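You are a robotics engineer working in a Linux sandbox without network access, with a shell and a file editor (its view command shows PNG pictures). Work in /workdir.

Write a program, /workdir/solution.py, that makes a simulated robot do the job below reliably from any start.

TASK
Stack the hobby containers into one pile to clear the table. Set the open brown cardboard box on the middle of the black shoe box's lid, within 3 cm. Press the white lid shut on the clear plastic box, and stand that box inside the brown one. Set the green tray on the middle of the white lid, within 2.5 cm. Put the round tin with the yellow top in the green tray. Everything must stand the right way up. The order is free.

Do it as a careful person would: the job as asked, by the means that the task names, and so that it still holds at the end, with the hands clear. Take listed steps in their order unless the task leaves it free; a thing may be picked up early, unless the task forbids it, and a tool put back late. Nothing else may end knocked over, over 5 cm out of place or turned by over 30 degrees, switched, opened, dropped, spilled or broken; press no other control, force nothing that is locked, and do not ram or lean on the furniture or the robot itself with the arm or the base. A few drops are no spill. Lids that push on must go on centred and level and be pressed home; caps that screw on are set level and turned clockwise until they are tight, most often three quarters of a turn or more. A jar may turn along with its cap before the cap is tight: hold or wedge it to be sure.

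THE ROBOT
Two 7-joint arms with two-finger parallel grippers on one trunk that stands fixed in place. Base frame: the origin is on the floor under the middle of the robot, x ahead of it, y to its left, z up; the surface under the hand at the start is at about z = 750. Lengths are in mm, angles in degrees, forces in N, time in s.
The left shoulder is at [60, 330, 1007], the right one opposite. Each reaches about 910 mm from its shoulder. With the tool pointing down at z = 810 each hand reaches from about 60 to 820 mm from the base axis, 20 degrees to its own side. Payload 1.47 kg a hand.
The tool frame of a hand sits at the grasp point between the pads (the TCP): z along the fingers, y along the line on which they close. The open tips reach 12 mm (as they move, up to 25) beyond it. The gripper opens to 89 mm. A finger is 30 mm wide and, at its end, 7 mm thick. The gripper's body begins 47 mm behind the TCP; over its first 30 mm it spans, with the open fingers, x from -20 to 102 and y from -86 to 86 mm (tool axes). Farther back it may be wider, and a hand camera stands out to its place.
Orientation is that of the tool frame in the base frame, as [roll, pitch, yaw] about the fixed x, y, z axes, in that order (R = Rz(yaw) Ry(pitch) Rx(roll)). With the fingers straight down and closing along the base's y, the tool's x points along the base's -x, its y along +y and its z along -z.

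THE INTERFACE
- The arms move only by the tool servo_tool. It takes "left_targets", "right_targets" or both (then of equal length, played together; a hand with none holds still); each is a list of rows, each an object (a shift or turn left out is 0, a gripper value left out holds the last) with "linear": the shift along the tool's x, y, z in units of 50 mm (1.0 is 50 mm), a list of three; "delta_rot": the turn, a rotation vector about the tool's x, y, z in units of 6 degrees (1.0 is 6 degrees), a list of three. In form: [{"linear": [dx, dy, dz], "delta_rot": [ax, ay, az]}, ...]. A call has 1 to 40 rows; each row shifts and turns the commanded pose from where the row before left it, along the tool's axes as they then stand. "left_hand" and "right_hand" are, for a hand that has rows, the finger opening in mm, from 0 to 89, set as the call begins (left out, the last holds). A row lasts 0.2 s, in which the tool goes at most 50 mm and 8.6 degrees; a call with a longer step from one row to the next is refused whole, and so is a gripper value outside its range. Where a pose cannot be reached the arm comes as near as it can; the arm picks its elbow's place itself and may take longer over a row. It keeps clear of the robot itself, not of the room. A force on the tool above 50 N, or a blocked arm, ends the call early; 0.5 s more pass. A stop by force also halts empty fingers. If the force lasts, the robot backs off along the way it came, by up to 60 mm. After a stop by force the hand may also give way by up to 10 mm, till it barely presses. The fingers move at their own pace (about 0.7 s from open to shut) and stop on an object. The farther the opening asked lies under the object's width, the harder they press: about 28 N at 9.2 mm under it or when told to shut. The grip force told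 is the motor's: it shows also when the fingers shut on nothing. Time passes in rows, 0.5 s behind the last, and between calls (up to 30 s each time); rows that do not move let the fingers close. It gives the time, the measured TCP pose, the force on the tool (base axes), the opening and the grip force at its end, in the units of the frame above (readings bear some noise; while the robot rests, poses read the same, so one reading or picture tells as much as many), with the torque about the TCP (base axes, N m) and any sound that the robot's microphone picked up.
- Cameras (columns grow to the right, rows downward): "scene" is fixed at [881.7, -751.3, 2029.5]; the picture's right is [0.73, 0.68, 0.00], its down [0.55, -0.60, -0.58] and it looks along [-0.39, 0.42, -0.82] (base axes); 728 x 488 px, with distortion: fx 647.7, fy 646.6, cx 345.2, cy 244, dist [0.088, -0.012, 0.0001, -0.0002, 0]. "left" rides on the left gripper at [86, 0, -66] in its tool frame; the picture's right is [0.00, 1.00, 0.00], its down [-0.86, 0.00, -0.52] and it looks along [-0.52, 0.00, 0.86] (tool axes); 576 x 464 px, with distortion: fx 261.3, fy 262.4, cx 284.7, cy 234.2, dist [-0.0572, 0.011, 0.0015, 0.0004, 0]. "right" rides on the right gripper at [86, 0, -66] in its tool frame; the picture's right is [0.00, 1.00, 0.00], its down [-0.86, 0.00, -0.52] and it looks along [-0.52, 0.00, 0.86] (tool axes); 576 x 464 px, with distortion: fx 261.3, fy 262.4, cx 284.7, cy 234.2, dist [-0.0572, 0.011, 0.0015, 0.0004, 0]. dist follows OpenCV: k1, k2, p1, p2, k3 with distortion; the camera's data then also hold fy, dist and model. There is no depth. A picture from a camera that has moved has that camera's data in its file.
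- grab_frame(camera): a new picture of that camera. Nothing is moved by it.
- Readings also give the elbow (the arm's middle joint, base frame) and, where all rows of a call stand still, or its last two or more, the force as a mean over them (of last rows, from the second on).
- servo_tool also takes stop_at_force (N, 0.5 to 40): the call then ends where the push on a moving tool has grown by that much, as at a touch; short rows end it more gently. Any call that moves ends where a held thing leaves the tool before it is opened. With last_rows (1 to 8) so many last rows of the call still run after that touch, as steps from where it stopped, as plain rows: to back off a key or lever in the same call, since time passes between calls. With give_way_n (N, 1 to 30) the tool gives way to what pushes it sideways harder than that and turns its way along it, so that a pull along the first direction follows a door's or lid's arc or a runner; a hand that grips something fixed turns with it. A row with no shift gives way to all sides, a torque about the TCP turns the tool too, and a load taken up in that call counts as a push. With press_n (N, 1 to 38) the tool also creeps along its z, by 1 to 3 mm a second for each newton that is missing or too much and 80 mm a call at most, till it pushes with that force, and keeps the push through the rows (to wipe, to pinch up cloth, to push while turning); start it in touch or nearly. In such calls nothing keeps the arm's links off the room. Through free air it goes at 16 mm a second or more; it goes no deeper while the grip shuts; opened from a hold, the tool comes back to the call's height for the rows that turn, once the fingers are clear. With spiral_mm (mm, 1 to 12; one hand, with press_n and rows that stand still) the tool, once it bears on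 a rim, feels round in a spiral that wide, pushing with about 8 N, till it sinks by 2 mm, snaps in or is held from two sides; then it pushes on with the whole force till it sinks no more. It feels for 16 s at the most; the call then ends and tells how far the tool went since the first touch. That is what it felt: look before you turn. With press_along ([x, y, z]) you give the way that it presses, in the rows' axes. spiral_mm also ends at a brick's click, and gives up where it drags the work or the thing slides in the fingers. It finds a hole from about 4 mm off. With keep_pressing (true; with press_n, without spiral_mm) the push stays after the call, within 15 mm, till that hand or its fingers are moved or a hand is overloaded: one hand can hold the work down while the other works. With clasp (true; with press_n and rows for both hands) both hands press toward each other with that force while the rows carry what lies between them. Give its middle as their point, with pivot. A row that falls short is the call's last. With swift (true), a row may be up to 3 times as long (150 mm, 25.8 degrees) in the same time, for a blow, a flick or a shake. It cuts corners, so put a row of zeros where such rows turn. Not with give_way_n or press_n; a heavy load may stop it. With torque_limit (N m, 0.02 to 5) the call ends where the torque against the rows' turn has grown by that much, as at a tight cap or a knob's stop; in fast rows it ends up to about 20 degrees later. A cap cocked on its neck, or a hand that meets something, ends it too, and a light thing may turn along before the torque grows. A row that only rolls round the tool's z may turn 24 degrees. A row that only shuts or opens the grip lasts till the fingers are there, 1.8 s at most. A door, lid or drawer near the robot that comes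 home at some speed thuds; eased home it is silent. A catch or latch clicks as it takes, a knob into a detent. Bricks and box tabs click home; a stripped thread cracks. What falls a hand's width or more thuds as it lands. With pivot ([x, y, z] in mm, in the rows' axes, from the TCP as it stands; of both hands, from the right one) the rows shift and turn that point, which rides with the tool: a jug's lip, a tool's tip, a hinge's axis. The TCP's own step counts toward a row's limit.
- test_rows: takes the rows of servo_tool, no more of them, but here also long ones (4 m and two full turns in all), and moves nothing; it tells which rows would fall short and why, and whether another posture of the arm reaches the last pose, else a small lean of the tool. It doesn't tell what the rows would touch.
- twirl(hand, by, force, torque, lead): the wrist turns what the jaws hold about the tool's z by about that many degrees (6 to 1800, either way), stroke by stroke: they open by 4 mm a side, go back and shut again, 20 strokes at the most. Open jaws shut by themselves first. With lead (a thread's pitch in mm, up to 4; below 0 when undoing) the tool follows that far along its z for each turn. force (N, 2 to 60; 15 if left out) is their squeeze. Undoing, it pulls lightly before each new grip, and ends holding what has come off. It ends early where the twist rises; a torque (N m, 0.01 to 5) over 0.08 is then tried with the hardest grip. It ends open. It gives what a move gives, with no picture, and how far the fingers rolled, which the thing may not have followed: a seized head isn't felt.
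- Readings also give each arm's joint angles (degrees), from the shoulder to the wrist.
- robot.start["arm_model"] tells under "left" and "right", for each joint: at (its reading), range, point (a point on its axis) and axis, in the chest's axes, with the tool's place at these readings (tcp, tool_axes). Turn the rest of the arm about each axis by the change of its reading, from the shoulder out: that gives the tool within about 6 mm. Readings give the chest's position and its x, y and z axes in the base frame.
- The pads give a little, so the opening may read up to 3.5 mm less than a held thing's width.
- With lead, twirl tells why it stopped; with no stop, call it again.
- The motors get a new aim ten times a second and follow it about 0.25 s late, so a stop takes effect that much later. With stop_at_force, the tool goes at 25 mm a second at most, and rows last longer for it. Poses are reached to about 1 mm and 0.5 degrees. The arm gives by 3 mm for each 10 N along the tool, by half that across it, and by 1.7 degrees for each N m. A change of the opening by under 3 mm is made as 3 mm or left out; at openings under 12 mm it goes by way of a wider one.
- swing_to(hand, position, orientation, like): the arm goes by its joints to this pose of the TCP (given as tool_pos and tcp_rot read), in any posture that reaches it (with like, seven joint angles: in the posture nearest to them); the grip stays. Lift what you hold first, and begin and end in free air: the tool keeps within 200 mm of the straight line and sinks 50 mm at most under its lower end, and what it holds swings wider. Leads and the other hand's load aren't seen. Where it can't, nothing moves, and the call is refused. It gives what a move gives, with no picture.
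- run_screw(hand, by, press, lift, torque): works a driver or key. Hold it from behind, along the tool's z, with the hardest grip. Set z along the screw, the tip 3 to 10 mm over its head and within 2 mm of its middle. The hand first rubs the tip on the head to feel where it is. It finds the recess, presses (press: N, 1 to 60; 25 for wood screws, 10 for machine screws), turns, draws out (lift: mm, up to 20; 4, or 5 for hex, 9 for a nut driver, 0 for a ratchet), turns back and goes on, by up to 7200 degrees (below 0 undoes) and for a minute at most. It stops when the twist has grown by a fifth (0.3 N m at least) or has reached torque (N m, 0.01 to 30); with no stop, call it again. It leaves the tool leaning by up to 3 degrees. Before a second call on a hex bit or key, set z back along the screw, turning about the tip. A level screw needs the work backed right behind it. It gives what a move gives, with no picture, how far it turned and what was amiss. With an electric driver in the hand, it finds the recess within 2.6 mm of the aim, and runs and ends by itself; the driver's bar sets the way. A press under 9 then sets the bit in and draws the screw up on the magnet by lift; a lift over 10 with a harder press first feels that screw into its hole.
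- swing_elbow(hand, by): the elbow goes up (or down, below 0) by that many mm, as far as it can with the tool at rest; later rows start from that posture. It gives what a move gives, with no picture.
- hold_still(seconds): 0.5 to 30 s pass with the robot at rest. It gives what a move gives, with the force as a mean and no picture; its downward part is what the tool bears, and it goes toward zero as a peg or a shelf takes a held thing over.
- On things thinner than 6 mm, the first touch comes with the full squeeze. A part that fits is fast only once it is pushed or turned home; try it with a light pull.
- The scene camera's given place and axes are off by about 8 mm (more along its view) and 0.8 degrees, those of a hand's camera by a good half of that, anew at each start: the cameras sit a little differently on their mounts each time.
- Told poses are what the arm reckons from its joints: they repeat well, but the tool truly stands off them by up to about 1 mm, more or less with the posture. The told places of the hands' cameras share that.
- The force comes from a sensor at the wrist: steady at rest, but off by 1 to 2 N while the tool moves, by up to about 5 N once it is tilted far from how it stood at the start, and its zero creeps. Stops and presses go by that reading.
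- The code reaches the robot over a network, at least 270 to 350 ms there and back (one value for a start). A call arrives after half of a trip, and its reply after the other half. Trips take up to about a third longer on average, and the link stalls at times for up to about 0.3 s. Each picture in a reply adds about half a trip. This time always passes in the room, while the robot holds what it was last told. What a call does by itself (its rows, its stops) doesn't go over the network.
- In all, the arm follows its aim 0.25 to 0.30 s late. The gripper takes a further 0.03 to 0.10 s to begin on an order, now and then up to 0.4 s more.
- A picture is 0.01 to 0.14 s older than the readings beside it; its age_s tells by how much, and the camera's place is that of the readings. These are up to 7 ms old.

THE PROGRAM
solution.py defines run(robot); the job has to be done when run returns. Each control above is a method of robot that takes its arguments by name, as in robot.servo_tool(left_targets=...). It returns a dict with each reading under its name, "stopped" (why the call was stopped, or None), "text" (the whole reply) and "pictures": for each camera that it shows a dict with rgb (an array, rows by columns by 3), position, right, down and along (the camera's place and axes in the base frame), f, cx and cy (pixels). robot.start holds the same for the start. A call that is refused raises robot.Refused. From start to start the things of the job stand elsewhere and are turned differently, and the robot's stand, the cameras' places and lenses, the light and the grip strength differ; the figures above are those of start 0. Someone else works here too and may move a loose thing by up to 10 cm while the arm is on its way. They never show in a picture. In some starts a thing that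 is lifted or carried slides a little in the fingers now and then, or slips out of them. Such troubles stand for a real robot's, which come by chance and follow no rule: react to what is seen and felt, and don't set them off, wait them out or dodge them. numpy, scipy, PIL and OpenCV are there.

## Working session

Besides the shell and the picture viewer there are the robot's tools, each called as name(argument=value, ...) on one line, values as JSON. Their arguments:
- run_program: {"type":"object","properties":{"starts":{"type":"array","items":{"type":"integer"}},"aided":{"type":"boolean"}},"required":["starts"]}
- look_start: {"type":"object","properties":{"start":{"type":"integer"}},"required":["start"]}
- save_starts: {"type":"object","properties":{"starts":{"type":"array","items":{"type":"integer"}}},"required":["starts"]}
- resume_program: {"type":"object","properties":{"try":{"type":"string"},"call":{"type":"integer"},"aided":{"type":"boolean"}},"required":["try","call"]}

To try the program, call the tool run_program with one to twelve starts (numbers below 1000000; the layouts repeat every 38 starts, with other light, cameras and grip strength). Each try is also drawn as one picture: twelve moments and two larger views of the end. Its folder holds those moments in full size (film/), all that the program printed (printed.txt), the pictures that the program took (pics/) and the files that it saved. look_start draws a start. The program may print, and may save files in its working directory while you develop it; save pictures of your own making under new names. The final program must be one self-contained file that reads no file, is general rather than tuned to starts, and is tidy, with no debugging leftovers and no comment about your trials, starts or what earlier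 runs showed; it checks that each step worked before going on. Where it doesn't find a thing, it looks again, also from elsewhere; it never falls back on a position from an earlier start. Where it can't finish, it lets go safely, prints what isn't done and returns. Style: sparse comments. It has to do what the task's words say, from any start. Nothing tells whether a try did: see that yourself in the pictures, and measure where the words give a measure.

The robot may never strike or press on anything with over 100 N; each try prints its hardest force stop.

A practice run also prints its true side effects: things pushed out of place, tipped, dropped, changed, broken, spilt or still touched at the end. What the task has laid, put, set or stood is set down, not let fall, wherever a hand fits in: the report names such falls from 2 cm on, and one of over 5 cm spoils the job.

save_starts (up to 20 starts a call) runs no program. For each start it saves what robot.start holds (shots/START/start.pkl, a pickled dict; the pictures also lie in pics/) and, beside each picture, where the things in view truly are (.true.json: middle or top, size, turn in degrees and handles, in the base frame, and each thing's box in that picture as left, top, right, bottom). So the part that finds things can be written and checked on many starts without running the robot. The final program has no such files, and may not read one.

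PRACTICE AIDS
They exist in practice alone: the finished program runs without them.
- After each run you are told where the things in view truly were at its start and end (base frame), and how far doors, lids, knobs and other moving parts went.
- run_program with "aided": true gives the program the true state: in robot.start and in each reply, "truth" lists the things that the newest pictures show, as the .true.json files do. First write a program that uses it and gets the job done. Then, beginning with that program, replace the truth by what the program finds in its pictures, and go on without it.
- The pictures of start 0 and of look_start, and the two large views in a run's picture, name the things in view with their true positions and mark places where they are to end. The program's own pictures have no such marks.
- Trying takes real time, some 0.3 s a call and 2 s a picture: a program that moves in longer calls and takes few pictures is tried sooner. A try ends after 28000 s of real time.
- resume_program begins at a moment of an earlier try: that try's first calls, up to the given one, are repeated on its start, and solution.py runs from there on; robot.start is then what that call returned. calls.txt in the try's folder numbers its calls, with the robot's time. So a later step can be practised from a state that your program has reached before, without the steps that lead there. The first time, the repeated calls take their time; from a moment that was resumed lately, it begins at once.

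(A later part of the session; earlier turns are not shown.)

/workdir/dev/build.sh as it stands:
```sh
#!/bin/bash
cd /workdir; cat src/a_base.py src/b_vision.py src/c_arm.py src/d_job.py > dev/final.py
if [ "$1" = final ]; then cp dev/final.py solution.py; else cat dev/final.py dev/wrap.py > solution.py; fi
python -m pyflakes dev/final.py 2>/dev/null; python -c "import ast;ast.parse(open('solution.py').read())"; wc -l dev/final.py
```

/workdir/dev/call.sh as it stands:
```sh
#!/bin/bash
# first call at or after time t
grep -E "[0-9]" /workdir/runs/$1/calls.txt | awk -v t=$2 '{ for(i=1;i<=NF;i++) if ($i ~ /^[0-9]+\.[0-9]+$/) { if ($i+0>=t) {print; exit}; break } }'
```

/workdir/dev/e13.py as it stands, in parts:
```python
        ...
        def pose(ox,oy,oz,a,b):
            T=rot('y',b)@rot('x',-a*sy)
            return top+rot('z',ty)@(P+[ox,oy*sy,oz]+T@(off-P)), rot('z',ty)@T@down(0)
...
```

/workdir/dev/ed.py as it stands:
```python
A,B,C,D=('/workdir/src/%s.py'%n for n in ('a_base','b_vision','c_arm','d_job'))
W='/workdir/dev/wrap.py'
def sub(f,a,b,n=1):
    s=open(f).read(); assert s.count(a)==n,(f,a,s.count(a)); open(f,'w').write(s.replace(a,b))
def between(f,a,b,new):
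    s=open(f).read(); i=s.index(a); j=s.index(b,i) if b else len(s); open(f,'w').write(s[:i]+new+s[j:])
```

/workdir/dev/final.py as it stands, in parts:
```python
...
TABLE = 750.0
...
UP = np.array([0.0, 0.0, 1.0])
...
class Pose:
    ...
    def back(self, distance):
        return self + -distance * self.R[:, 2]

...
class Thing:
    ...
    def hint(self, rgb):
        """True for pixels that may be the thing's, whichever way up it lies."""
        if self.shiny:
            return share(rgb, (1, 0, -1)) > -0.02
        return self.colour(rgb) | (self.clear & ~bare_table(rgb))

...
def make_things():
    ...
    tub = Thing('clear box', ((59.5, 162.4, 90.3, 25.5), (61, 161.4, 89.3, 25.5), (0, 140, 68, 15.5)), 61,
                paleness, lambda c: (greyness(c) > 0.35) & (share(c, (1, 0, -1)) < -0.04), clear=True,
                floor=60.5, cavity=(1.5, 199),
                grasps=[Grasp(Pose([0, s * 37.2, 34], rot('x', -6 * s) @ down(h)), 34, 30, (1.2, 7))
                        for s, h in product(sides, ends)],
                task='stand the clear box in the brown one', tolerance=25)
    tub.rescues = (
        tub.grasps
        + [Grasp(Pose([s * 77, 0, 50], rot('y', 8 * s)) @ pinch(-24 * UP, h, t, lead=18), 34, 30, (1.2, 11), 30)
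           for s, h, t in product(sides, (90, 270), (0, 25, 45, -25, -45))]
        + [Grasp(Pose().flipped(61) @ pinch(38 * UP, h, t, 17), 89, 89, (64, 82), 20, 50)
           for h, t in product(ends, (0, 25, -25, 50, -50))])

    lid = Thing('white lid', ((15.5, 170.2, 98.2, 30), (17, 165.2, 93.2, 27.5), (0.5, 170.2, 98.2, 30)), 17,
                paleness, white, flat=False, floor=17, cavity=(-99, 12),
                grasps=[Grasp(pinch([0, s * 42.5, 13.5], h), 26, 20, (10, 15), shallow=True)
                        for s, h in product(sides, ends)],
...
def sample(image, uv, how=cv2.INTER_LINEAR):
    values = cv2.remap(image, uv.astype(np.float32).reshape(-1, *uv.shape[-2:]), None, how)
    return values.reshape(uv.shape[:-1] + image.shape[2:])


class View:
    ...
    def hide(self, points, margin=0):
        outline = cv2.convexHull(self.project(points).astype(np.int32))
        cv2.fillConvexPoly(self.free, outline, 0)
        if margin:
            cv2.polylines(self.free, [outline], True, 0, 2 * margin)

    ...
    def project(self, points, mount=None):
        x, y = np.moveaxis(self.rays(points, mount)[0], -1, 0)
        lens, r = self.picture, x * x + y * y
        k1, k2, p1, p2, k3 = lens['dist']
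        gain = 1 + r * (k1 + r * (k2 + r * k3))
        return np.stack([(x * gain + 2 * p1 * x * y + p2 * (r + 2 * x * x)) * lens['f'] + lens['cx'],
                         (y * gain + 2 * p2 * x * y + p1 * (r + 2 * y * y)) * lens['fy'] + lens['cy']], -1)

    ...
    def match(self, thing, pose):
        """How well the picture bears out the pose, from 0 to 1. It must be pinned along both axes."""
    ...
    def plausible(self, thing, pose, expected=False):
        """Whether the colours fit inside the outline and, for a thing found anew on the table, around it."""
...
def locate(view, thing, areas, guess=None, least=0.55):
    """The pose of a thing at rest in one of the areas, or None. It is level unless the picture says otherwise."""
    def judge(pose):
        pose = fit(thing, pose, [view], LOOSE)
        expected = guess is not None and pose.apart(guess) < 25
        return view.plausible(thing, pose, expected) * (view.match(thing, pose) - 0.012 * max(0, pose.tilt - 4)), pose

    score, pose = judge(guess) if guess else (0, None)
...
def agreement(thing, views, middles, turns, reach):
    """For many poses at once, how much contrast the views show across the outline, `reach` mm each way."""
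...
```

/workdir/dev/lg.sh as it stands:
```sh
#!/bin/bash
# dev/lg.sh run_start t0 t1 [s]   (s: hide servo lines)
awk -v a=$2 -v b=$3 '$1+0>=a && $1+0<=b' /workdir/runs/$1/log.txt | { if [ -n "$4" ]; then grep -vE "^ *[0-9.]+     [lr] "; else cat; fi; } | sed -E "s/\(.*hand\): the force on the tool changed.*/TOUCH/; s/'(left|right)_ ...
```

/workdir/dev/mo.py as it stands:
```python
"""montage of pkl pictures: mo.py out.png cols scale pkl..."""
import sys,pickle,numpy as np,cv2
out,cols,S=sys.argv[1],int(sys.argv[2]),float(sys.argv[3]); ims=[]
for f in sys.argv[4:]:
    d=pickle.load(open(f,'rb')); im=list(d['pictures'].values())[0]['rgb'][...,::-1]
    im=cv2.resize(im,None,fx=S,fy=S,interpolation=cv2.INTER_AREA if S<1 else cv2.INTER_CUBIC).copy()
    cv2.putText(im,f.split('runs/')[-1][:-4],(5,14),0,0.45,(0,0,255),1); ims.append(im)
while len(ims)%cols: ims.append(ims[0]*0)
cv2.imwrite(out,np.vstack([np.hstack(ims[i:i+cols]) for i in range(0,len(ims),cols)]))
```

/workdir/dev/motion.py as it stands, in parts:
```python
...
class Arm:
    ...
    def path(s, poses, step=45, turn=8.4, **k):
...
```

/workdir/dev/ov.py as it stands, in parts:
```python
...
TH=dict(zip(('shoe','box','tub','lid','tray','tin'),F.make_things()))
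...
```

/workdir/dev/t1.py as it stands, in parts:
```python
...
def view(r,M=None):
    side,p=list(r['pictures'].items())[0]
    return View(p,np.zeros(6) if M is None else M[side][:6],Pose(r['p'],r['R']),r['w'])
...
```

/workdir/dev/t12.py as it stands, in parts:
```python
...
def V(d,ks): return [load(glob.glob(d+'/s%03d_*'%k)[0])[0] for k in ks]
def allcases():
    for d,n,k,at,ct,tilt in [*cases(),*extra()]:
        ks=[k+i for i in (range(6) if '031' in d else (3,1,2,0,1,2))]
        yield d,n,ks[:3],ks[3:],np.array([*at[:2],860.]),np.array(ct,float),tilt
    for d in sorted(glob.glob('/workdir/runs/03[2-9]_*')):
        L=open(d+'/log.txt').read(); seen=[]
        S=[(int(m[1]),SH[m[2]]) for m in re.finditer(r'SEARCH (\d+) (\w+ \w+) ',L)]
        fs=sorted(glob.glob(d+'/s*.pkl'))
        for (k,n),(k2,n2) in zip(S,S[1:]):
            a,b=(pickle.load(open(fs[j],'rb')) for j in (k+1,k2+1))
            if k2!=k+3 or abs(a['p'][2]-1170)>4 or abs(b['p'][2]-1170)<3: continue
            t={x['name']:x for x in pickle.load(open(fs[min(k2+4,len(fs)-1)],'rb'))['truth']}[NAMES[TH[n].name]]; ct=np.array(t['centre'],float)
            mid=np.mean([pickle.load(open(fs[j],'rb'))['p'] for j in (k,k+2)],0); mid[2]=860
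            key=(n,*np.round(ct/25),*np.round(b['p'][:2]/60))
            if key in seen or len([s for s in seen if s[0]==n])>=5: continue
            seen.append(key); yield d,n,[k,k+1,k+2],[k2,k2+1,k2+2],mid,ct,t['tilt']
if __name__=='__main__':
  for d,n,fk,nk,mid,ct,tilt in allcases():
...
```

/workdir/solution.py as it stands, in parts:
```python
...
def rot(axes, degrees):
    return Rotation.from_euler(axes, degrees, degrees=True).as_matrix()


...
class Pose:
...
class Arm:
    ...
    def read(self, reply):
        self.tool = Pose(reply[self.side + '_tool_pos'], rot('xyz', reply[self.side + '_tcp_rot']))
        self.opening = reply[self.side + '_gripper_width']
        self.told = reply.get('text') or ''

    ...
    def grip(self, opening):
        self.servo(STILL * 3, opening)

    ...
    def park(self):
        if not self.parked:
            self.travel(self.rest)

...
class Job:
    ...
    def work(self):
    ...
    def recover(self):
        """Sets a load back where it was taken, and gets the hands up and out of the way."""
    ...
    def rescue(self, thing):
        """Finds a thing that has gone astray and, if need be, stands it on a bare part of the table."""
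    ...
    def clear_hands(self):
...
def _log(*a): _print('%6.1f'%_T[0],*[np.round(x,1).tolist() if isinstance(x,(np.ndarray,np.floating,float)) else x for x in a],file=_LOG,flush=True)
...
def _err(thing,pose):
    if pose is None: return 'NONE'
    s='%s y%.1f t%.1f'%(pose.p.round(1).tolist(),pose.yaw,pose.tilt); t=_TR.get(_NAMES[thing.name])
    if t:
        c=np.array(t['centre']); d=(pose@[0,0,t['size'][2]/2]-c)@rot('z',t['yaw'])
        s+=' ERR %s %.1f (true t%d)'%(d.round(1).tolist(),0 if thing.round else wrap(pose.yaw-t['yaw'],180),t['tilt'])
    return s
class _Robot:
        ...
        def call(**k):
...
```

```bash
cd /workdir && cat runs/036_start1/log.txt | cut -c1-200 | head -20; ls runs/036_start1 runs/036_start1/pics; dev/lg.sh 033_start1 95 200 s | head -30
```

```text
 133.6     l 3 {'left_hand': 89.0} [341.2, 450.9, 1100.9] [-179.9, -0.3, -0.2] F [-0.11, -0.06, 0.06] w 88.3  
 135.0     r 3 {'right_hand': 89.0} [376.1, -362.3, 1051.1] [179.8, 0.0, -24.3] F [-0.32, 0.09, -0.02] w 88.8  
 136.4     r 3  [375.8, -362.5, 1119.4] [-179.9, 0.3, -24.3] F [-0.3, -0.1, -0.2] w 88.8  
 138.2 UNFOLD right True
 139.5     r 2  [340.3, -450.1, 1100.2] [-180.0, -0.2, -0.2] F [-0.5, -0.2, -0.1] w 88.8  
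 142.0 UNFOLD left True
 143.0 UNFOLD right True
 143.0 CRASH Traceback (most recent call last):
  File "solution.py", line 1473, in run
    try: _run(_Robot(robot))
         ~~~~^^^^^^^^^^^^^^^
  File "solution.py", line 1509, in _job
    try: job.rescue(t)
         ~~~~~~~~~~^^^
  File "solution.py", line 1308, in rescue
    views = self.survey(thing)
  File "solution.py", line 1442, in new
    r=old(*a,**k); f(r,*a,**k); return r
  File "solution.py", line 1241, in survey
    for count, sighting in enumerate(self.sightings(thing)):
runs/036_start1:
calls.txt
film
film.png
log.txt
pics
printed.txt
solution.py

runs/036_start1/pics:
090_scene.json
090_scene.png
097_scene.json
097_scene.png
098_left.json
098_left.png
099_right.json
099_right.png
 96.2 SEE 18 inspect brown box 0.81 [442.7, 6.4, 870.0] y90.4 t0.0 ERR [0.6, 0.6, -0.0] -0.6 (true t0)
 96.2 FOLLOW 18 inspect black shoe box 0.00 NONE
 102.8 SEE 19 inspect clear box 1.00 [365.7, -487.0, 750.0] y143.9 t0.0 ERR [0.6, 0.4, 0.5] -0.1 (true t0)
 102.8 PLAN clear box right [0.0, 37.2, 34.0] head -36.1 tilt 6.0
 105.6 SEE 20 confirm clear box 1.00 [365.1, -487.3, 750.0] y143.9 t0.0 ERR [0.2, -0.2, 0.5] -0.1 (true t0)
 107.9 SEE 21 confirm clear box 1.00 [365.1, -487.2, 750.0] y143.9 t0.0 ERR [0.2, -0.1, 0.5] -0.1 (true t0)
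 116.0 TRACK 22 take clear box 0.69 [364.6, -487.8, 748.6] y143.9 t1.4 ERR [-0.2, -0.3, -0.9] -0.1 (true t0)
 131.2 SAY Trying again: the clear box was DROPPED.
 135.1 LETGO
 145.3 SEARCH 23 clear box 0.82 [337.9, -617.7, 816.4] y-89.7 t175.4 ERR [67.1, -279.5, -205.0] -65.7 (true t28)
 159.7 SEARCH 26 clear box 0.99 [330.2, -619.3, 811.7] y92.5 t179.1 ERR [63.4, -283.6, -209.8] -63.5 (true t28)
 159.7 FOLLOW 27 survey brown box 0.00 NONE
 159.7 SURVEY clear box misses 0 [330.5, -618.7, 811.0] y92.0 t179.8 ERR [63.3, -283.3, -210.5] -64.0 (true t28)
 181.2 OPTION right 34 lean 64.8 cost 24 land 49.4 lean 65.6 [475.6, -430.0, 841.7] z 916.7
 181.2 TEST right hand would fall short: row 17 (row 17: the arm is stretched; short by 38.0 mm and 0.0 degrees; no clear posture reaches the last pose from here; it does
 181.2 CAN False
 181.2 OPTION right 34 lean 64.8 cost 24 land 49.4 lean 65.6 [468.8, -404.7, 841.7] z 916.7
 181.2 CAN True
```

View /workdir/runs/036_start1/film.png

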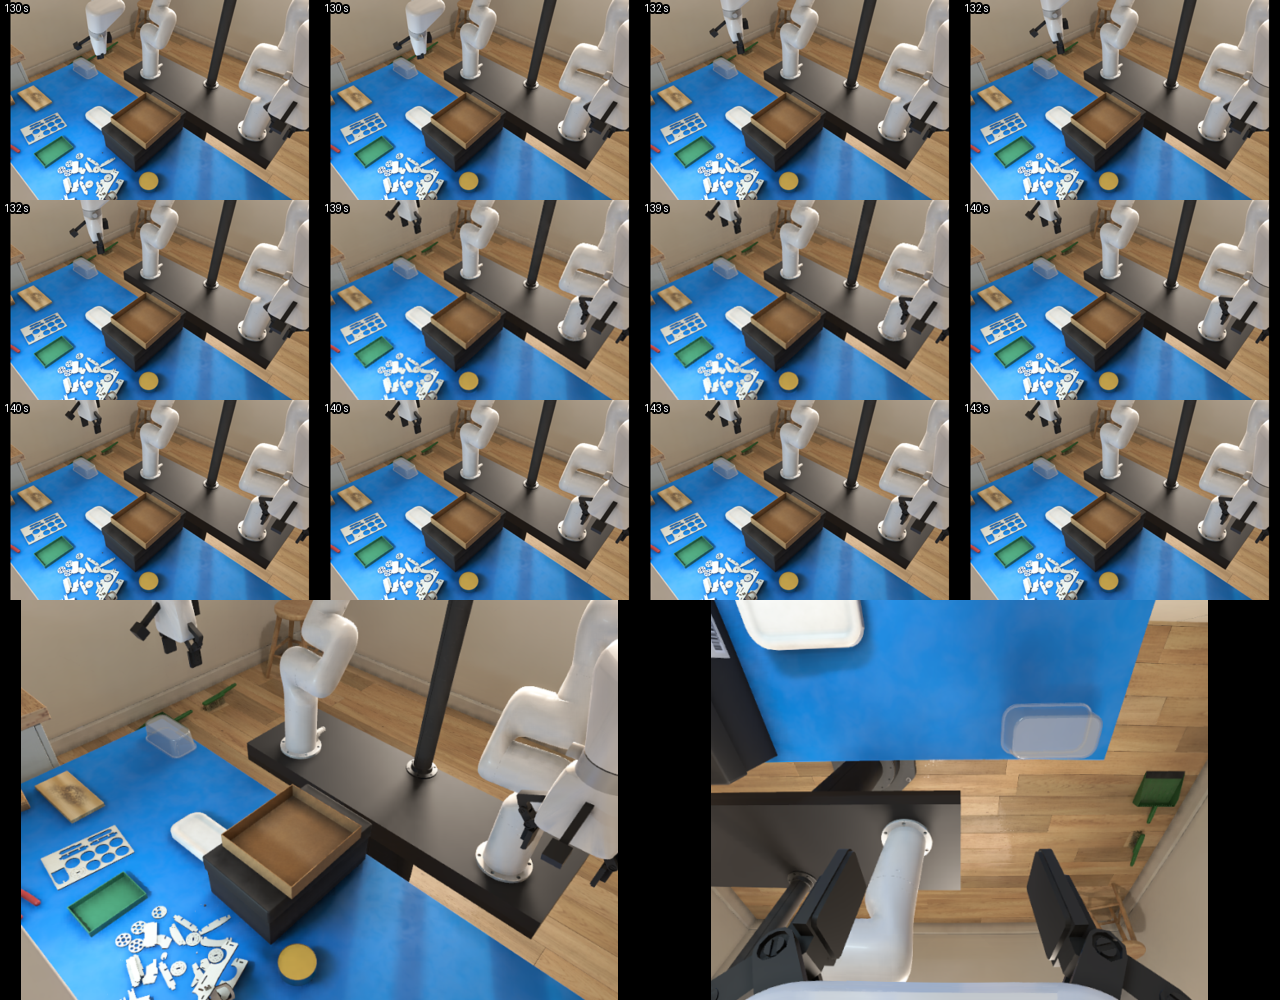

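```bash
cd /workdir && cat > dev/res.py <<'EOF'
"""res.py RUN_START time 'pile,names' [only_thing]: builds a solution.py that resumes the job with the next thing astray."""
import sys,re,subprocess
run,T,pile=sys.argv[1],float(sys.argv[2]),[n for n in sys.argv[3].split(',') if n]; only=sys.argv[4] if len(sys.argv)>4 else None
L=open(f'/workdir/runs/{run}/log.txt').read()
M={m[0]:eval(m[1]) for m in re.findall(r'CAL (\w+) (\[.*?\])',L)}
P={m[1]:(eval(m[2]),float(m[3])) for m in re.findall(r'([\d.]+) (?:SEE|FOLLOW) \d+ \w+ ([a-z ]+) [\d.]+ (\[.*?\]) y(\S+)',L) if float(m[0])<=T}
subprocess.run('/workdir/dev/build.sh'); subprocess.run(['/workdir/dev/call.sh',run,str(T)])
open('/workdir/solution.py','a').write(f'''
def _job(robot):
    st=robot.start
    if 'arm_model' not in st: st['arm_model']={{s:{{'point':[[60,g*330,0]]}} for s,g in (('left',1),('right',-1))}}
    job=Job(robot); job.right.mount[:],job.left.mount[:]={M['right']},{M['left']}
    _log('CAL right',{M['right']}); _log('CAL left',{M['left']})
    for a in job.arms: a.grip(89); a.cramped=True; a.park()
    for t in job.things:
        if t.name in {P}: p,y={P}[t.name]; t.pose=Pose(p,rot('z',y)); _log('SEE 0 old',t.name,'1.00',_err(t,t.pose))
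    job.pile=[job.shoe]+[getattr(job,n) for n in {pile}]
    for t in job.pile[1:]: t.placed=True
    if {only!r}:
        t=getattr(job,{only!r}); t.astray=True; t.pose=t.pose or Pose([500,0,750])
        for k in range(6):
            try: job.rescue(t)
            except Setback as e: print('Trying again',e); job.recover()
            if not t.astray: break
        return
    job.things[len(job.pile)].astray=True; job.disturbed=True; job.STEPS=16
    try: job.work(); print('complete')
    except Unfinished as e: print('Stopped',e)
    job.clear_hands()
_run=_job
''')
EOF
python dev/res.py 033_start1 131 box tub
```

```text
1408 dev/final.py
69 131.2 s servo_tool
```

resume_program(try="033_start1", call=69, aided=true)

```text
start 1: the program ran to its end; ended at 1228 s after 410 calls; force stops 0; side effects: food box tipped; picture: runs/037_start1/film.png
truly, at the start (base frame, mm): kit box middle [398.0, 286.0, 768.0], turned -22.0 degrees; box lid middle [440.0, 0.0, 852.0], turned 0.0 degrees; lidded parts box middle [365.0, -487.0, 780.0], turned -36.0 degrees; kit box top [398.0, 286.0, 751.0], turned -22.0 degrees; parts tray middle [764.0, -228.0, 758.0], turned 0.0 degrees; lid middle [510.0, -230.0, 763.0], turned -90.0 degrees; tin of beeswax middle [593.0, 167.0, 762.0], turned 99.0 degrees; parts tray top [764.0, -228.0, 751.0], turned 0.0 degrees; shoe box middle [440.0, 0.0, 808.0], turned 0.0 degrees; front bumper middle [643.0, -23.0, 751.0], turned -12.0 degrees; side panel middle [735.0, 90.0, 807.0], turned 18.0 degrees; rear bumper middle [667.0, 10.0, 751.0], turned -49.0 degrees; hub disc middle [686.0, 33.0, 751.0], turned -25.0 degrees; windscreen frame middle [735.0, 119.0, 789.0], turned 108.0 degrees; dashboard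 middle [716.0, 41.0, 751.0], turned -109.0 degrees; hub disc middle [694.0, -28.0, 751.0], turned -132.0 degrees
truly, at the end (base frame, mm): kit box middle [442.0, 7.0, 888.0], turned -89.0 degrees; box lid middle [440.0, 0.0, 852.0], turned 0.0 degrees; lidded parts box middle [383.0, -450.0, 791.0], turned -29.0 degrees; kit box top [442.0, 7.0, 871.0], turned -89.0 degrees; parts tray middle [764.0, -228.0, 758.0], turned 0.0 degrees; lid middle [510.0, -230.0, 763.0], turned -90.0 degrees; tin of beeswax middle [593.0, 167.0, 762.0], turned 99.0 degrees; parts tray top [764.0, -228.0, 751.0], turned 0.0 degrees; display base middle [655.0, -605.0, 756.0], turned -90.0 degrees; plywood sheet middle [725.0, -385.0, 751.0], turned -8.0 degrees; hub disc middle [766.0, -354.0, 751.0], turned -8.0 degrees; spoked wheel middle [704.0, -132.0, 751.0], turned 6.0 degrees; sanding block middle [790.0, -675.0, 765.0], turned -10.0 degrees; pliers middle [893.0, -412.0, 758.0], turned -78.0 degrees; spoked wheel middle [753.0, -131.0, 751.0], turned 10.0 degrees; axle bar middle [683.0, -70.0, 751.0], turned -80.0 degrees
Trying again the clear box is not between the fingers
Trying again the clear box is not between the fingers
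Trying again the clear box is not between the fingers
Trying again the clear box is not between the fingers
Trying again the clear box is not between the fingers
```

```bash
cd /workdir && python dev/sum.py 037
```

```text
1: S(710,327,808 t172/None e-1) R(l24 l8 c20 >118) 411 Trying again tub is not between fingers S(657,-597,812 t173/None e-1) R(r24 l7 c20 >118) 805 Trying again tub is not between fingers S(330,-619,811 t180/None e-1) R(r29 l0 c22 >118) S(375,-479,784 t81/81 e2) R(r16 l36 c30 >0) 948 Trying again tub is not between fingers S(372,-478,784 t81/81 e2) R(r8 l36 c30 >0) 1088 Trying again tub is not between fingers S(368,-475,785 t81/81 e2) x R(r6 l36 c30 >0) 1224 Trying again tub is not between fingers
```

```bash
cd /workdir; grep -E "SEARCH|SURVEY|OPTION|SAY" runs/037_start1/log.txt | cut -c1-120 | head -70; dev/lg.sh 037_start1 925 950
```

```text
 150.1 SEARCH 0 clear box 0.57 [507.8, -233.5, 816.1] y95.6 t174.6
 164.9 SEARCH 3 clear box 0.20 [510.5, -229.0, 808.7] y-89.8 t179.6
 164.9 SEARCH 0 clear box 0.57 [641.5, -584.8, 820.9] y90.1 t170.7
 185.5 SEARCH 6 clear box 0.53 [657.1, -596.1, 814.4] y-88.7 t176.6
 207.8 SEARCH 9 clear box 0.35 [469.6, 64.6, 921.2] y1.0 t179.4
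 225.1 SEARCH 12 clear box 0.46 [474.9, -277.6, 793.6] y76.2 t45.7
 239.3 SEARCH 15 clear box 0.20 [509.1, -234.0, 811.9] y88.1 t175.0
 239.3 SEARCH 12 clear box 0.38 [675.3, -402.4, 816.4] y-97.5 t173.9
 254.9 SEARCH 18 clear box 0.48 [700.8, -427.7, 801.2] y170.7 t66.1
 269.1 SEARCH 21 clear box 0.50 [705.7, -390.6, 823.8] y-7.8 t170.0
 269.1 SEARCH 18 clear box 0.42 [780.3, -232.4, 828.5] y-177.6 t176.2
 292.9 SEARCH 24 clear box 0.46 [783.5, -221.0, 818.8] y0.8 t171.9
 311.1 SEARCH 27 clear box 0.54 [614.4, 506.5, 823.5] y94.0 t176.8
 326.0 SEARCH 30 clear box 0.44 [613.6, 503.1, 815.7] y93.5 t179.3
 326.0 SEARCH 27 clear box 0.37 [220.3, 543.5, 799.2] y89.7 t93.1
 341.7 SEARCH 33 clear box 0.42 [690.0, 479.1, 827.3] y1.5 t170.8
 356.6 SEARCH 36 clear box 0.43 [707.1, 505.1, 824.3] y-84.0 t161.4
 356.6 SEARCH 33 clear box 0.40 [696.5, 363.3, 765.5] y-174.9 t22.9
 378.3 SEARCH 39 clear box 0.67 [709.9, 329.4, 810.9] y6.7 t176.3
 378.3 SURVEY clear box misses 0 [710.1, 327.3, 808.0] y6.2 t172.0
 399.1 OPTION left 24 lean 8.0 cost 20 land 118.0 lean 62.0 [430.0, 391.6, 815.2] z 865.2
 411.3 SAY Trying again the clear box is not between the fingers
 427.0 SEARCH 44 clear box 0.55 [709.9, 338.2, 820.6] y7.6 t173.7
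 442.2 SEARCH 47 clear box 0.52 [711.1, 324.0, 814.7] y6.5 t169.7
 442.2 SEARCH 44 clear box 0.50 [604.8, 495.1, 762.9] y-86.7 t25.3
 464.4 SEARCH 50 clear box 0.43 [649.3, 507.5, 844.6] y4.8 t167.1
 479.8 SEARCH 53 clear box 0.36 [303.6, 99.9, 918.4] y-89.1 t54.8
 496.7 SEARCH 56 clear box 0.75 [501.5, -240.1, 815.7] y-89.5 t168.8
 510.6 SEARCH 59 clear box 0.20 [509.7, -229.7, 809.2] y90.9 t179.0
 510.6 SEARCH 56 clear box 0.59 [648.4, -586.0, 814.4] y-89.6 t176.5
 530.8 SEARCH 62 clear box 0.53 [657.3, -596.2, 816.9] y-89.7 t174.7
 544.4 SEARCH 65 clear box 0.67 [713.8, -401.9, 822.0] y-9.1 t176.4
 558.7 SEARCH 68 clear box 0.48 [718.7, -392.6, 819.4] y-7.0 t173.4
 558.7 SEARCH 65 clear box 0.45 [779.6, -231.9, 830.5] y2.4 t178.8
 581.9 SEARCH 71 clear box 0.45 [780.6, -220.2, 820.6] y1.0 t172.5
 599.8 SEARCH 74 clear box 0.46 [644.2, 545.6, 812.3] y-175.6 t177.8
 615.4 SEARCH 77 clear box 0.38 [670.9, 550.1, 832.0] y5.8 t172.6
 615.4 SEARCH 74 clear box 0.35 [247.3, 544.2, 819.2] y-91.2 t166.8
 631.3 SEARCH 80 clear box 0.53 [717.6, 506.8, 826.4] y96.0 t165.1
 647.2 SEARCH 83 clear box 0.49 [708.4, 505.2, 822.0] y94.7 t161.7
 647.2 SEARCH 80 clear box 0.38 [645.4, 509.6, 873.1] y4.4 t167.4
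 667.4 SEARCH 86 clear box 0.42 [276.1, 36.9, 932.2] y-88.5 t10.1
 686.5 SEARCH 89 clear box 0.39 [262.7, 21.2, 923.1] y-89.1 t65.3
 686.5 SEARCH 86 clear box 0.42 [647.3, -260.6, 912.1] y-160.5 t130.5
 710.2 SEARCH 92 clear box 0.32 [692.9, -231.3, 936.1] y-109.2 t144.7
 722.9 SEARCH 95 clear box 0.45 [740.0, 48.5, 769.4] y19.9 t12.8
 744.1 SEARCH 98 clear box 0.45 [742.3, 43.5, 769.0] y-157.4 t19.4
 744.1 SEARCH 95 clear box 0.41 [717.2, -44.9, 916.3] y-45.2 t176.1
 770.0 SEARCH 101 clear box 0.38 [754.7, -71.4, 919.8] y117.0 t118.6
 770.0 SURVEY clear box misses 1 [657.1, -596.9, 812.2] y-88.9 t173.2
 792.7 OPTION right 24 lean 6.8 cost 20 land 118.0 lean 62.0 [415.8, -421.3, 815.2] z 865.2
 805.8 SAY Trying again the clear box is not between the fingers
 820.0 SEARCH 106 clear box 0.94 [331.3, -616.7, 813.5] y-87.7 t176.0
 834.8 SEARCH 109 clear box 0.99 [330.7, -616.9, 810.7] y91.8 t178.3
 834.8 SURVEY clear box misses 2 [330.4, -618.6, 811.1] y91.9 t179.8
 857.5 OPTION right 29 lean 0.2 cost 22 land 118.0 lean 62.0 [394.2, -438.7, 815.2] z 865.2
 898.8 SEARCH 114 clear box 1.00 [376.5, -478.1, 784.1] y155.5 t82.1 ERR [1.3, 2.2, -2.7] 1.5 (true t81)
 913.0 SEARCH 117 clear box 0.98 [376.0, -479.3, 785.0] y-24.5 t81.6 ERR [1.4, 0.8, -1.5] 1.5 (true t81)
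 913.0 SURVEY clear box misses 0 [375.3, -478.7, 784.5] y-25.6 t80.6 ERR [0.9, 1.0, -1.6] 0.4 (true t81)
 935.1 OPTION right 16 lean 35.8 cost 30 land 0.0 lean 45.6 [352.2, -565.1, 803.9] z 853.9
 948.2 SAY Trying again the clear box is not between the fingers
 966.6 SEARCH 122 clear box 0.65 [497.1, -235.4, 817.6] y-91.8 t164.3 ERR [10.4, 246.9, -2.7] -64.8 (true t81)
 981.0 SEARCH 125 clear box 0.20 [511.5, -228.9, 809.0] y-91.0 t179.7 ERR [12.8, 255.9, -12.5] -64.0 (true t81)
 981.0 SEARCH 122 clear box 0.57 [641.3, -591.4, 819.0] y91.4 t169.3 ERR [296.5, -3.9, -2.0] -61.6 (true t81)
1001.3 SEARCH 128 clear box 0.55 [656.5, -595.6, 814.2] y-88.8 t175.9 ERR [308.9, -7.2, -7.2] -61.8 (true t81)
1021.2 SEARCH 131 clear box 0.39 [476.7, 71.8, 838.9] y178.2 t7.9 ERR [-156.1, 504.0, 78.1] 25.2 (true t81)
1038.5 SEARCH 134 clear box 0.97 [373.5, -477.3, 785.0] y-27.0 t76.7 ERR [2.3, 1.5, 1.1] -0.0 (true t81)
1052.5 SEARCH 137 clear box 0.98 [372.3, -478.0, 783.6] y154.0 t81.6 ERR [1.3, 0.8, -3.0] 1.0 (true t81)
1052.5 SURVEY clear box misses 1 [371.5, -478.2, 784.3] y153.1 t80.8 ERR [1.1, 0.2, -1.8] 0.1 (true t81)
1074.6 OPTION right 8 lean 36.0 cost 30 land 0.0 lean 45.6 [312.5, -634.6, 803.9] z 903.9
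 928.1 l 12 [339.4, 450.9, 1100.8] [180.0, -0.2, -0.2] F [-0.3, 0.3, 0.5] w 88.3 
 931.4 r 12 [480.8, -480.0, 1199.1] [179.8, 0.1, -90.2] F [-0.6, -0.7, 0.4] w 88.8 
 935.1 r 12 [339.3, -450.2, 1100.1] [179.9, 0.1, 0.3] F [-0.7, -0.5, 0.1] w 88.8 
 935.1 OPTION right 16 lean 35.8 cost 30 land 0.0 lean 45.6 [352.2, -565.1, 803.9] z 853.9
 935.1 CAN True
 940.5 r 18 {h: 34.0} [340.5, -355.3, 858.1] [178.0, 35.5, 70.9] F [-0.6, -0.1, 0.5] w 33.6 
 941.7 r 2 [339.7, -356.2, 859.3] [177.7, 36.1, 71.2] F [-0.7, -0.2, 0.5] w 33.6 
 946.4 r 19 {'saf': 3} [327.6, -397.5, 796.1] [178.3, 35.9, 71.5] F [-0.9, -0.2, 0.1] w 33.6 
 948.2 r 3 {h: 0.0} [329.2, -396.5, 797.8] [177.3, 35.9, 70.6] F [-0.33, 0.44, 2.12] w 12.5 
 948.2 SAY Trying again the clear box is not between the fingers
 949.8 r 3 {h: 30.0} [328.5, -397.3, 795.8] [178.4, 35.4, 71.2] F [-0.55, 0.08, 0.78] w 29.5 
```

```bash
cd /workdir && grep -E "'right_hand': 0.0" runs/037_start1/log.txt | cut -c1-140; python dev/mo.py /tmp/m.png 3 0.8 runs/037_start1/s00[0-2]_* runs/037_start1/s12[2-4]_*
```

```text
 948.2     r 3 {'right_hand': 0.0} [329.2, -396.5, 797.8] [177.3, 35.9, 70.6] F [-0.33, 0.44, 2.12] w 12.5  
1088.7     r 3 {'right_hand': 0.0} [327.6, -395.1, 798.2] [-176.9, -36.1, -110.5] F [-0.35, 0.09, 2.53] w 12.7  
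1224.1     r 3 {'right_hand': 0.0} [461.6, -463.9, 798.8] [-179.1, 35.9, 55.3] F [-0.64, -0.27, 0.32] w 12.5  
```

View /tmp/m.png

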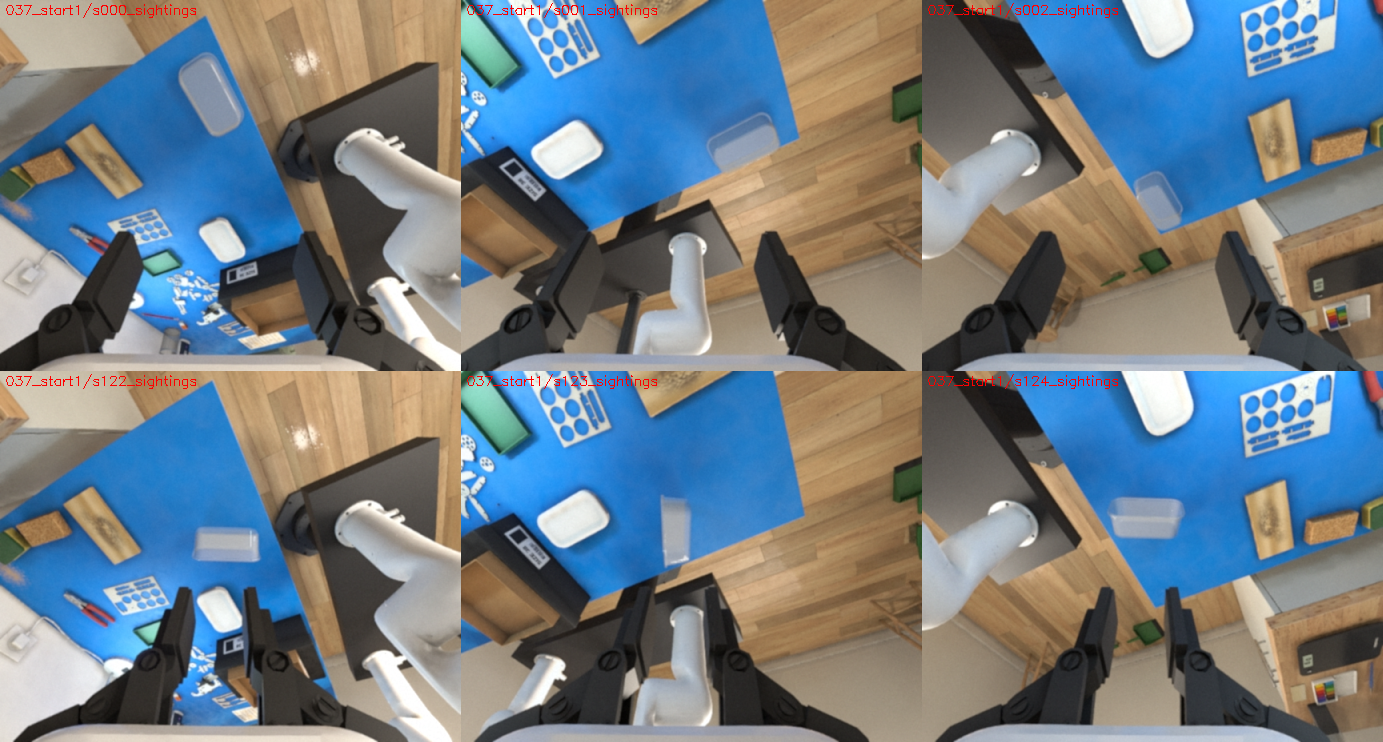

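```bash
cd /workdir && cat > dev/t14.py <<'EOF'
"""far-search hit rate over seeds; argv: variant"""
import sys; sys.path.insert(0,'/workdir/dev')
from t12 import *
from final import Rotation,Pose,UP,TABLE,sample,agreement
def search(thing, views, middle, spread, seed, var):
    random = np.random.default_rng(seed)
    middles = middle + np.multiply(spread, random.uniform(-1, 1, (32000, 3)))
    if 'L' in var:
        middles[:,2]=np.where(random.random(len(middles))<0.6, TABLE+random.uniform(0.4*thing.height,1.1*thing.half.min(),len(middles)),middles[:,2])
    votes = sum(thing.hint(sample(view.rgb, view.project(middles))).astype(float) for view in views)
    middles = middles[np.argsort(-(votes + 1.5 * random.random(len(votes))) * (middles[:, 2] > TABLE)*((middles[:,0]>240)|('X' not in var)))[:6000]]
    angles = random.uniform(0, 360, middles.shape)
    angles[:, 1] = random.normal(random.choice([0, 0, 40, 65, 90, 115, 140, 180, 180], len(angles)), 10)
    turns = Rotation.from_euler('zxz', angles, degrees=True)
    for keep, reach in zip(np.geomspace(400, 3, 14).astype(int), np.geomspace(14, 1.2, 14)):
        brood = max(1, min(200, 3000 // len(middles)))
        parents = np.repeat(np.arange(len(middles)), brood)
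        steps = reach * random.uniform(0.2, 1.2, (len(parents), 1)) * random.normal(size=(2, len(parents), 3))
        steps[:, ::brood] = 0
        middles = middles[parents] + 0.7 * steps[0]
        turns = Rotation.from_rotvec(steps[1] / thing.half.mean()) * turns[parents]
        scores = (agreement(thing, views, middles, turns.as_matrix(), reach)).reshape(-1, brood)
        order = np.argsort(-scores.max(1))
        chosen = order * brood + scores.argmax(1)[order]
        if 'N' in var:
            chosen=chosen[:2000]; xy=middles[chosen,:2].astype(np.float32)
            rivals=np.tril(np.linalg.norm(xy[:,None]-xy,axis=2)<np.max(spread)/5,-1).sum(1)
            chosen=chosen[np.argsort(-(scores.ravel()[chosen]-0.5*np.minimum(rivals/keep*4,1)),kind='stable')]
        middles, turns = middles[chosen[:keep]], turns[chosen[:keep]]
    return scores.max(), Pose(middles[0], turns[0].as_matrix()).back(thing.height / 2)
def more():
    d='/workdir/runs/037_start1'
    yield d,'tub',[0,1,2],0,np.array([365,-487,860.]),np.array([330,-619,780.]),180
    yield d,'tub',[56,57,58],0,np.array([430,-450,860.]),np.array([330,-619,780.]),180
    yield d,'tub',[122,123,124],0,np.array([375,-479,860.]),np.array([384,-450,791.]),81
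if __name__=='__main__':
  C=[c for c in [*more(),*allcases()] if np.linalg.norm((c[4]-c[5])[:2],np.inf)<330 and c[5][2]>750]
  C=[c for c in C if not (c[1] in('tray','tin') and c[6]<20) and not (c[1]=='lid' and c[6]<20) and c[5][2]<980]
  for var in sys.argv[1:]:
    out=[]; t0=time.time(); tot=0
    for d,n,fk,nk,mid,ct,tilt in C:
        t=TH[n]; far=V(d,fk); h=0
        if n=='tub':
            ps=[p for p in (F.locate(v,TH['lid'],[((600,0,750.),(500,800))],None,0.8) for v in far) if p]
            for v in far*bool(ps): v.hide(ps[0]@TH['lid'].body,5)
        for seed in range(3):
            s,p=search(t,far,mid,(330,330,120),seed,var); h+=np.linalg.norm(p@[0,0,t.height/2]-ct)<40
        out.append('%s%d:%d'%(n,tilt,h)); tot+=h
    print(var,tot,'/',3*len(C),'%.1fs'%((time.time()-t0)/3/len(C)),' '.join(out),flush=True)
EOF
(python dev/t14.py - LX > /tmp/a.txt 2>&1 &  python dev/t14.py N NLX > /tmp/b.txt 2>&1; wait); cat /tmp/a.txt /tmp/b.txt
```

```text
Traceback (most recent call last):
  File "/workdir/dev/t14.py", line 37, in <module>
    C=[c for c in [*more(),*allcases()] if np.linalg.norm((c[4]-c[5])[:2],np.inf)<330 and c[5][2]>750]
                  ^^^^^^^^^^^^^^^^^^^^^
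  File "/workdir/dev/t12.py", line 17, in allcases
    t={x['name']:x for x in pickle.load(open(fs[min(k2+4,len(fs)-1)],'rb'))['truth']}[NAMES[TH[n].name]]; ct=np.array(t['centre'],float)
      ~~~~~~~~~~~~~~~~~~~~~~~~~~~~~~~~~~~~~~~~~~~~~~~~~~~~~~~~~~~~~~~~~~~~~~~~~~~~~~~^^^^^^^^^^^^^^^^^^^
KeyError: 'lidded parts box'
Traceback (most recent call last):
  File "/workdir/dev/t14.py", line 37, in <module>
    C=[c for c in [*more(),*allcases()] if np.linalg.norm((c[4]-c[5])[:2],np.inf)<330 and c[5][2]>750]
                  ^^^^^^^^^^^^^^^^^^^^^
  File "/workdir/dev/t12.py", line 17, in allcases
    t={x['name']:x for x in pickle.load(open(fs[min(k2+4,len(fs)-1)],'rb'))['truth']}[NAMES[TH[n].name]]; ct=np.array(t['centre'],float)
      ~~~~~~~~~~~~~~~~~~~~~~~~~~~~~~~~~~~~~~~~~~~~~~~~~~~~~~~~~~~~~~~~~~~~~~~~~~~~~~~^^^^^^^^^^^^^^^^^^^
KeyError: 'lidded parts box'
```

```bash
cd /workdir && sed -i "s#runs/03\[2-9\]_\*#runs/03[23]_*#" dev/t12.py; (python dev/t14.py - LX > /tmp/a.txt 2>&1 &  python dev/t14.py N NLX > /tmp/b.txt 2>&1; wait); cat /tmp/a.txt /tmp/b.txt
```

```text
- 85 / 108 1.6s tub180:0 tub180:0 tub81:0 tin144:3 box36:3 box0:3 tub180:3 tray180:3 lid178:3 box0:3 tub80:0 tub81:3 tin180:3 box28:3 tin180:3 tin90:1 lid170:3 tub0:3 box0:3 tin180:3 tin180:3 tub83:3 tub0:3 lid180:3 tin90:0 tin90:1 tin90:1 tin90:1 tin90:3 tub81:3 tub81:3 tub0:3 lid179:3 tray58:3 tub0:3 lid180:3
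LX 88 / 108 1.7s tub180:0 tub180:0 tub81:0 tin144:3 box36:3 box0:3 tub180:3 tray180:3 lid178:3 box0:3 tub80:0 tub81:3 tin180:3 box28:3 tin180:3 tin90:3 lid170:3 tub0:3 box0:3 tin180:3 tin180:3 tub83:3 tub0:3 lid180:3 tin90:0 tin90:1 tin90:2 tin90:1 tin90:3 tub81:3 tub81:3 tub0:3 lid179:3 tray58:3 tub0:3 lid180:3
N 80 / 108 1.7s tub180:0 tub180:0 tub81:0 tin144:3 box36:1 box0:3 tub180:2 tray180:3 lid178:3 box0:3 tub80:0 tub81:3 tin180:3 box28:3 tin180:3 tin90:2 lid170:3 tub0:3 box0:3 tin180:3 tin180:3 tub83:3 tub0:3 lid180:3 tin90:0 tin90:0 tin90:1 tin90:0 tin90:3 tub81:3 tub81:3 tub0:3 lid179:3 tray58:3 tub0:2 lid180:3
NLX 85 / 108 1.8s tub180:0 tub180:0 tub81:0 tin144:3 box36:3 box0:3 tub180:3 tray180:3 lid178:3 box0:3 tub80:0 tub81:3 tin180:3 box28:3 tin180:3 tin90:3 lid170:3 tub0:3 box0:3 tin180:3 tin180:3 tub83:2 tub0:3 lid180:3 tin90:0 tin90:1 tin90:2 tin90:0 tin90:3 tub81:3 tub81:3 tub0:3 lid179:3 tray58:2 tub0:3 lid180:3
```

```bash
cd /workdir && grep -E "SEE [0-9]+ .*white lid" runs/037_start1/log.txt | grep -E "SEE (0|1|2|56|57|58|122|123|124|134|135|106|107) " | cut -c1-110; cat > /tmp/t.py <<'EOF'
import sys; sys.path.insert(0,'/workdir/dev')
from t14 import *
for d,n,fk,nk,mid,ct,tilt in more():
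    t=TH[n]; far=V(d,fk)
    ps=[F.locate(v,TH['lid'],[((600,0,750.),(500,800))],None,0.8) for v in far]
    print([p and (p.p.round().tolist(),round(v.match(TH['lid'],p),2)) for p,v in zip(ps,far)])
    for spread in (35,330):
        s,p=search(t,far,ct+10 if spread==35 else mid,(spread,spread,min(spread,120)),0,''); print(spread,round(s,2),(p@[0,0,30]).round(),round(p.tilt))
EOF
python /tmp/t.py
```

```text
 150.1 SEE 0 sightings white lid 1.00 [335.9, -615.8, 721.8] y91.8 t4.4
 496.7 SEE 56 sightings white lid 1.00 [332.2, -617.3, 715.0] y92.0 t7.1
 820.0 SEE 106 sightings white lid 0.87 [510.4, -230.4, 757.2] y89.5 t2.8
 966.6 SEE 122 sightings white lid 0.88 [399.6, -420.1, 726.7] y153.9 t2.6 ERR [189.8, -110.1, -27.8] 63.9 (tr
1038.5 SEE 134 sightings white lid 0.82 [510.3, -227.4, 756.2] y88.9 t2.4 ERR [-2.6, -0.1, 1.7] -1.1 (true t3)
[([336.0, -616.0, 722.0], np.float64(1.0)), ([510.0, -230.0, 759.0], np.float64(0.98)), None]
35 0.97 [ 331. -618.  780.] 178
330 0.83 [ 333. -617.  792.] 176
[([332.0, -617.0, 715.0], np.float64(1.0)), ([511.0, -230.0, 758.0], np.float64(1.0)), ([511.0, -230.0, 757.0], np.float64(1.0))]
35 0.93 [ 333. -619.  784.] 178
330 0.93 [ 333. -618.  782.] 175
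[([400.0, -420.0, 727.0], np.float64(0.88)), ([510.0, -230.0, 759.0], np.float64(0.98)), None]
35 1.0 [ 386. -452.  791.] 80
330 0.86 [ 386. -452.  799.] 80
```

```bash
cd /workdir && python - <<'EOF'
import sys; sys.path.insert(0,'dev')
from ed import *
sub(B,"""        return view.plausible(thing, pose, expected) * (view.match(thing, pose) - 0.012 * max(0, pose.tilt - 4)), pose
""","""        doubt = 0.012 * max(0, pose.tilt - 4) + 0.03 * max(0, TABLE - 12 - pose.p[2])
        return view.plausible(thing, pose, expected) * (view.match(thing, pose) - doubt), pose
""")
sub(A,"34, 30, (1.2, 11), 30)","34, 30, (1.2, 16), 30)")
EOF
dev/build.sh; python /tmp/t.py | grep -v "^3"; python dev/res.py 033_start1 131 box tub
```

```text
1409 dev/final.py
[([509.0, -229.0, 758.0], np.float64(0.96)), ([510.0, -230.0, 759.0], np.float64(0.98)), None]
[([509.0, -230.0, 760.0], np.float64(0.96)), ([511.0, -230.0, 758.0], np.float64(1.0)), ([511.0, -230.0, 757.0], np.float64(1.0))]
[None, ([510.0, -230.0, 759.0], np.float64(0.98)), None]
1409 dev/final.py
69 131.2 s servo_tool
```

resume_program(try="033_start1", call=69, aided=true)

```text
start 1: the program ran to its end; ended at 320 s after 79 calls; force stops 0; side effects: none; picture: runs/038_start1/film.png
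truly, at the start (base frame, mm): kit box middle [398.0, 286.0, 768.0], turned -22.0 degrees; box lid middle [440.0, 0.0, 852.0], turned 0.0 degrees; lidded parts box middle [365.0, -487.0, 780.0], turned -36.0 degrees; kit box top [398.0, 286.0, 751.0], turned -22.0 degrees; parts tray middle [764.0, -228.0, 758.0], turned 0.0 degrees; lid middle [510.0, -230.0, 763.0], turned -90.0 degrees; tin of beeswax middle [593.0, 167.0, 762.0], turned 99.0 degrees; parts tray top [764.0, -228.0, 751.0], turned 0.0 degrees; shoe box middle [440.0, 0.0, 808.0], turned 0.0 degrees; front bumper middle [643.0, -23.0, 751.0], turned -12.0 degrees; side panel middle [735.0, 90.0, 807.0], turned 18.0 degrees; rear bumper middle [667.0, 10.0, 751.0], turned -49.0 degrees; hub disc middle [686.0, 33.0, 751.0], turned -25.0 degrees; windscreen frame middle [735.0, 119.0, 789.0], turned 108.0 degrees; dashboard middle [716.0, 41.0, 751.0], turned -109.0 degrees; hub disc middle [694.0, -28.0, 751.0], turned -132.0 degrees
truly, at the end (base frame, mm): kit box middle [442.0, 7.0, 888.0], turned -89.0 degrees; box lid middle [440.0, 0.0, 852.0], turned 0.0 degrees; lidded parts box middle [414.0, -603.0, 780.0], turned -30.0 degrees; kit box top [442.0, 7.0, 871.0], turned -89.0 degrees; parts tray middle [764.0, -228.0, 758.0], turned 0.0 degrees; lid middle [510.0, -230.0, 763.0], turned -90.0 degrees; tin of beeswax middle [593.0, 167.0, 762.0], turned 99.0 degrees; parts tray top [764.0, -228.0, 751.0], turned 0.0 degrees; display base middle [655.0, -605.0, 756.0], turned -90.0 degrees
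```

```bash
cd /workdir && python dev/sum.py 038
```

```text
1: S(331,-619,811 t180/None e-1) R(r24 l0 c22 >118) S(457,-375,784 t83/81 e3) R(r0 l77 c0 >0) S(415,-605,751 t1/0 e2)
```

```bash
cd /workdir && dev/build.sh && cat > dev/ok.py <<'EOF'
"""last true state seen in the pickles of each try of a run"""
import sys,glob,pickle,re,numpy as np
for d in sorted(glob.glob(f'/workdir/runs/{sys.argv[1]}_*'),key=lambda s:int(s.split('start')[-1])):
    L=open(d+'/log.txt').read(); m=re.search(r'SHOE .* ERR (\[.*?\])',L)
    print(d.split('start')[-1],'shoe err',m and m[1],'t',L.strip().split('\n')[-1][:6])
EOF
```

```text
1409 dev/final.py
```

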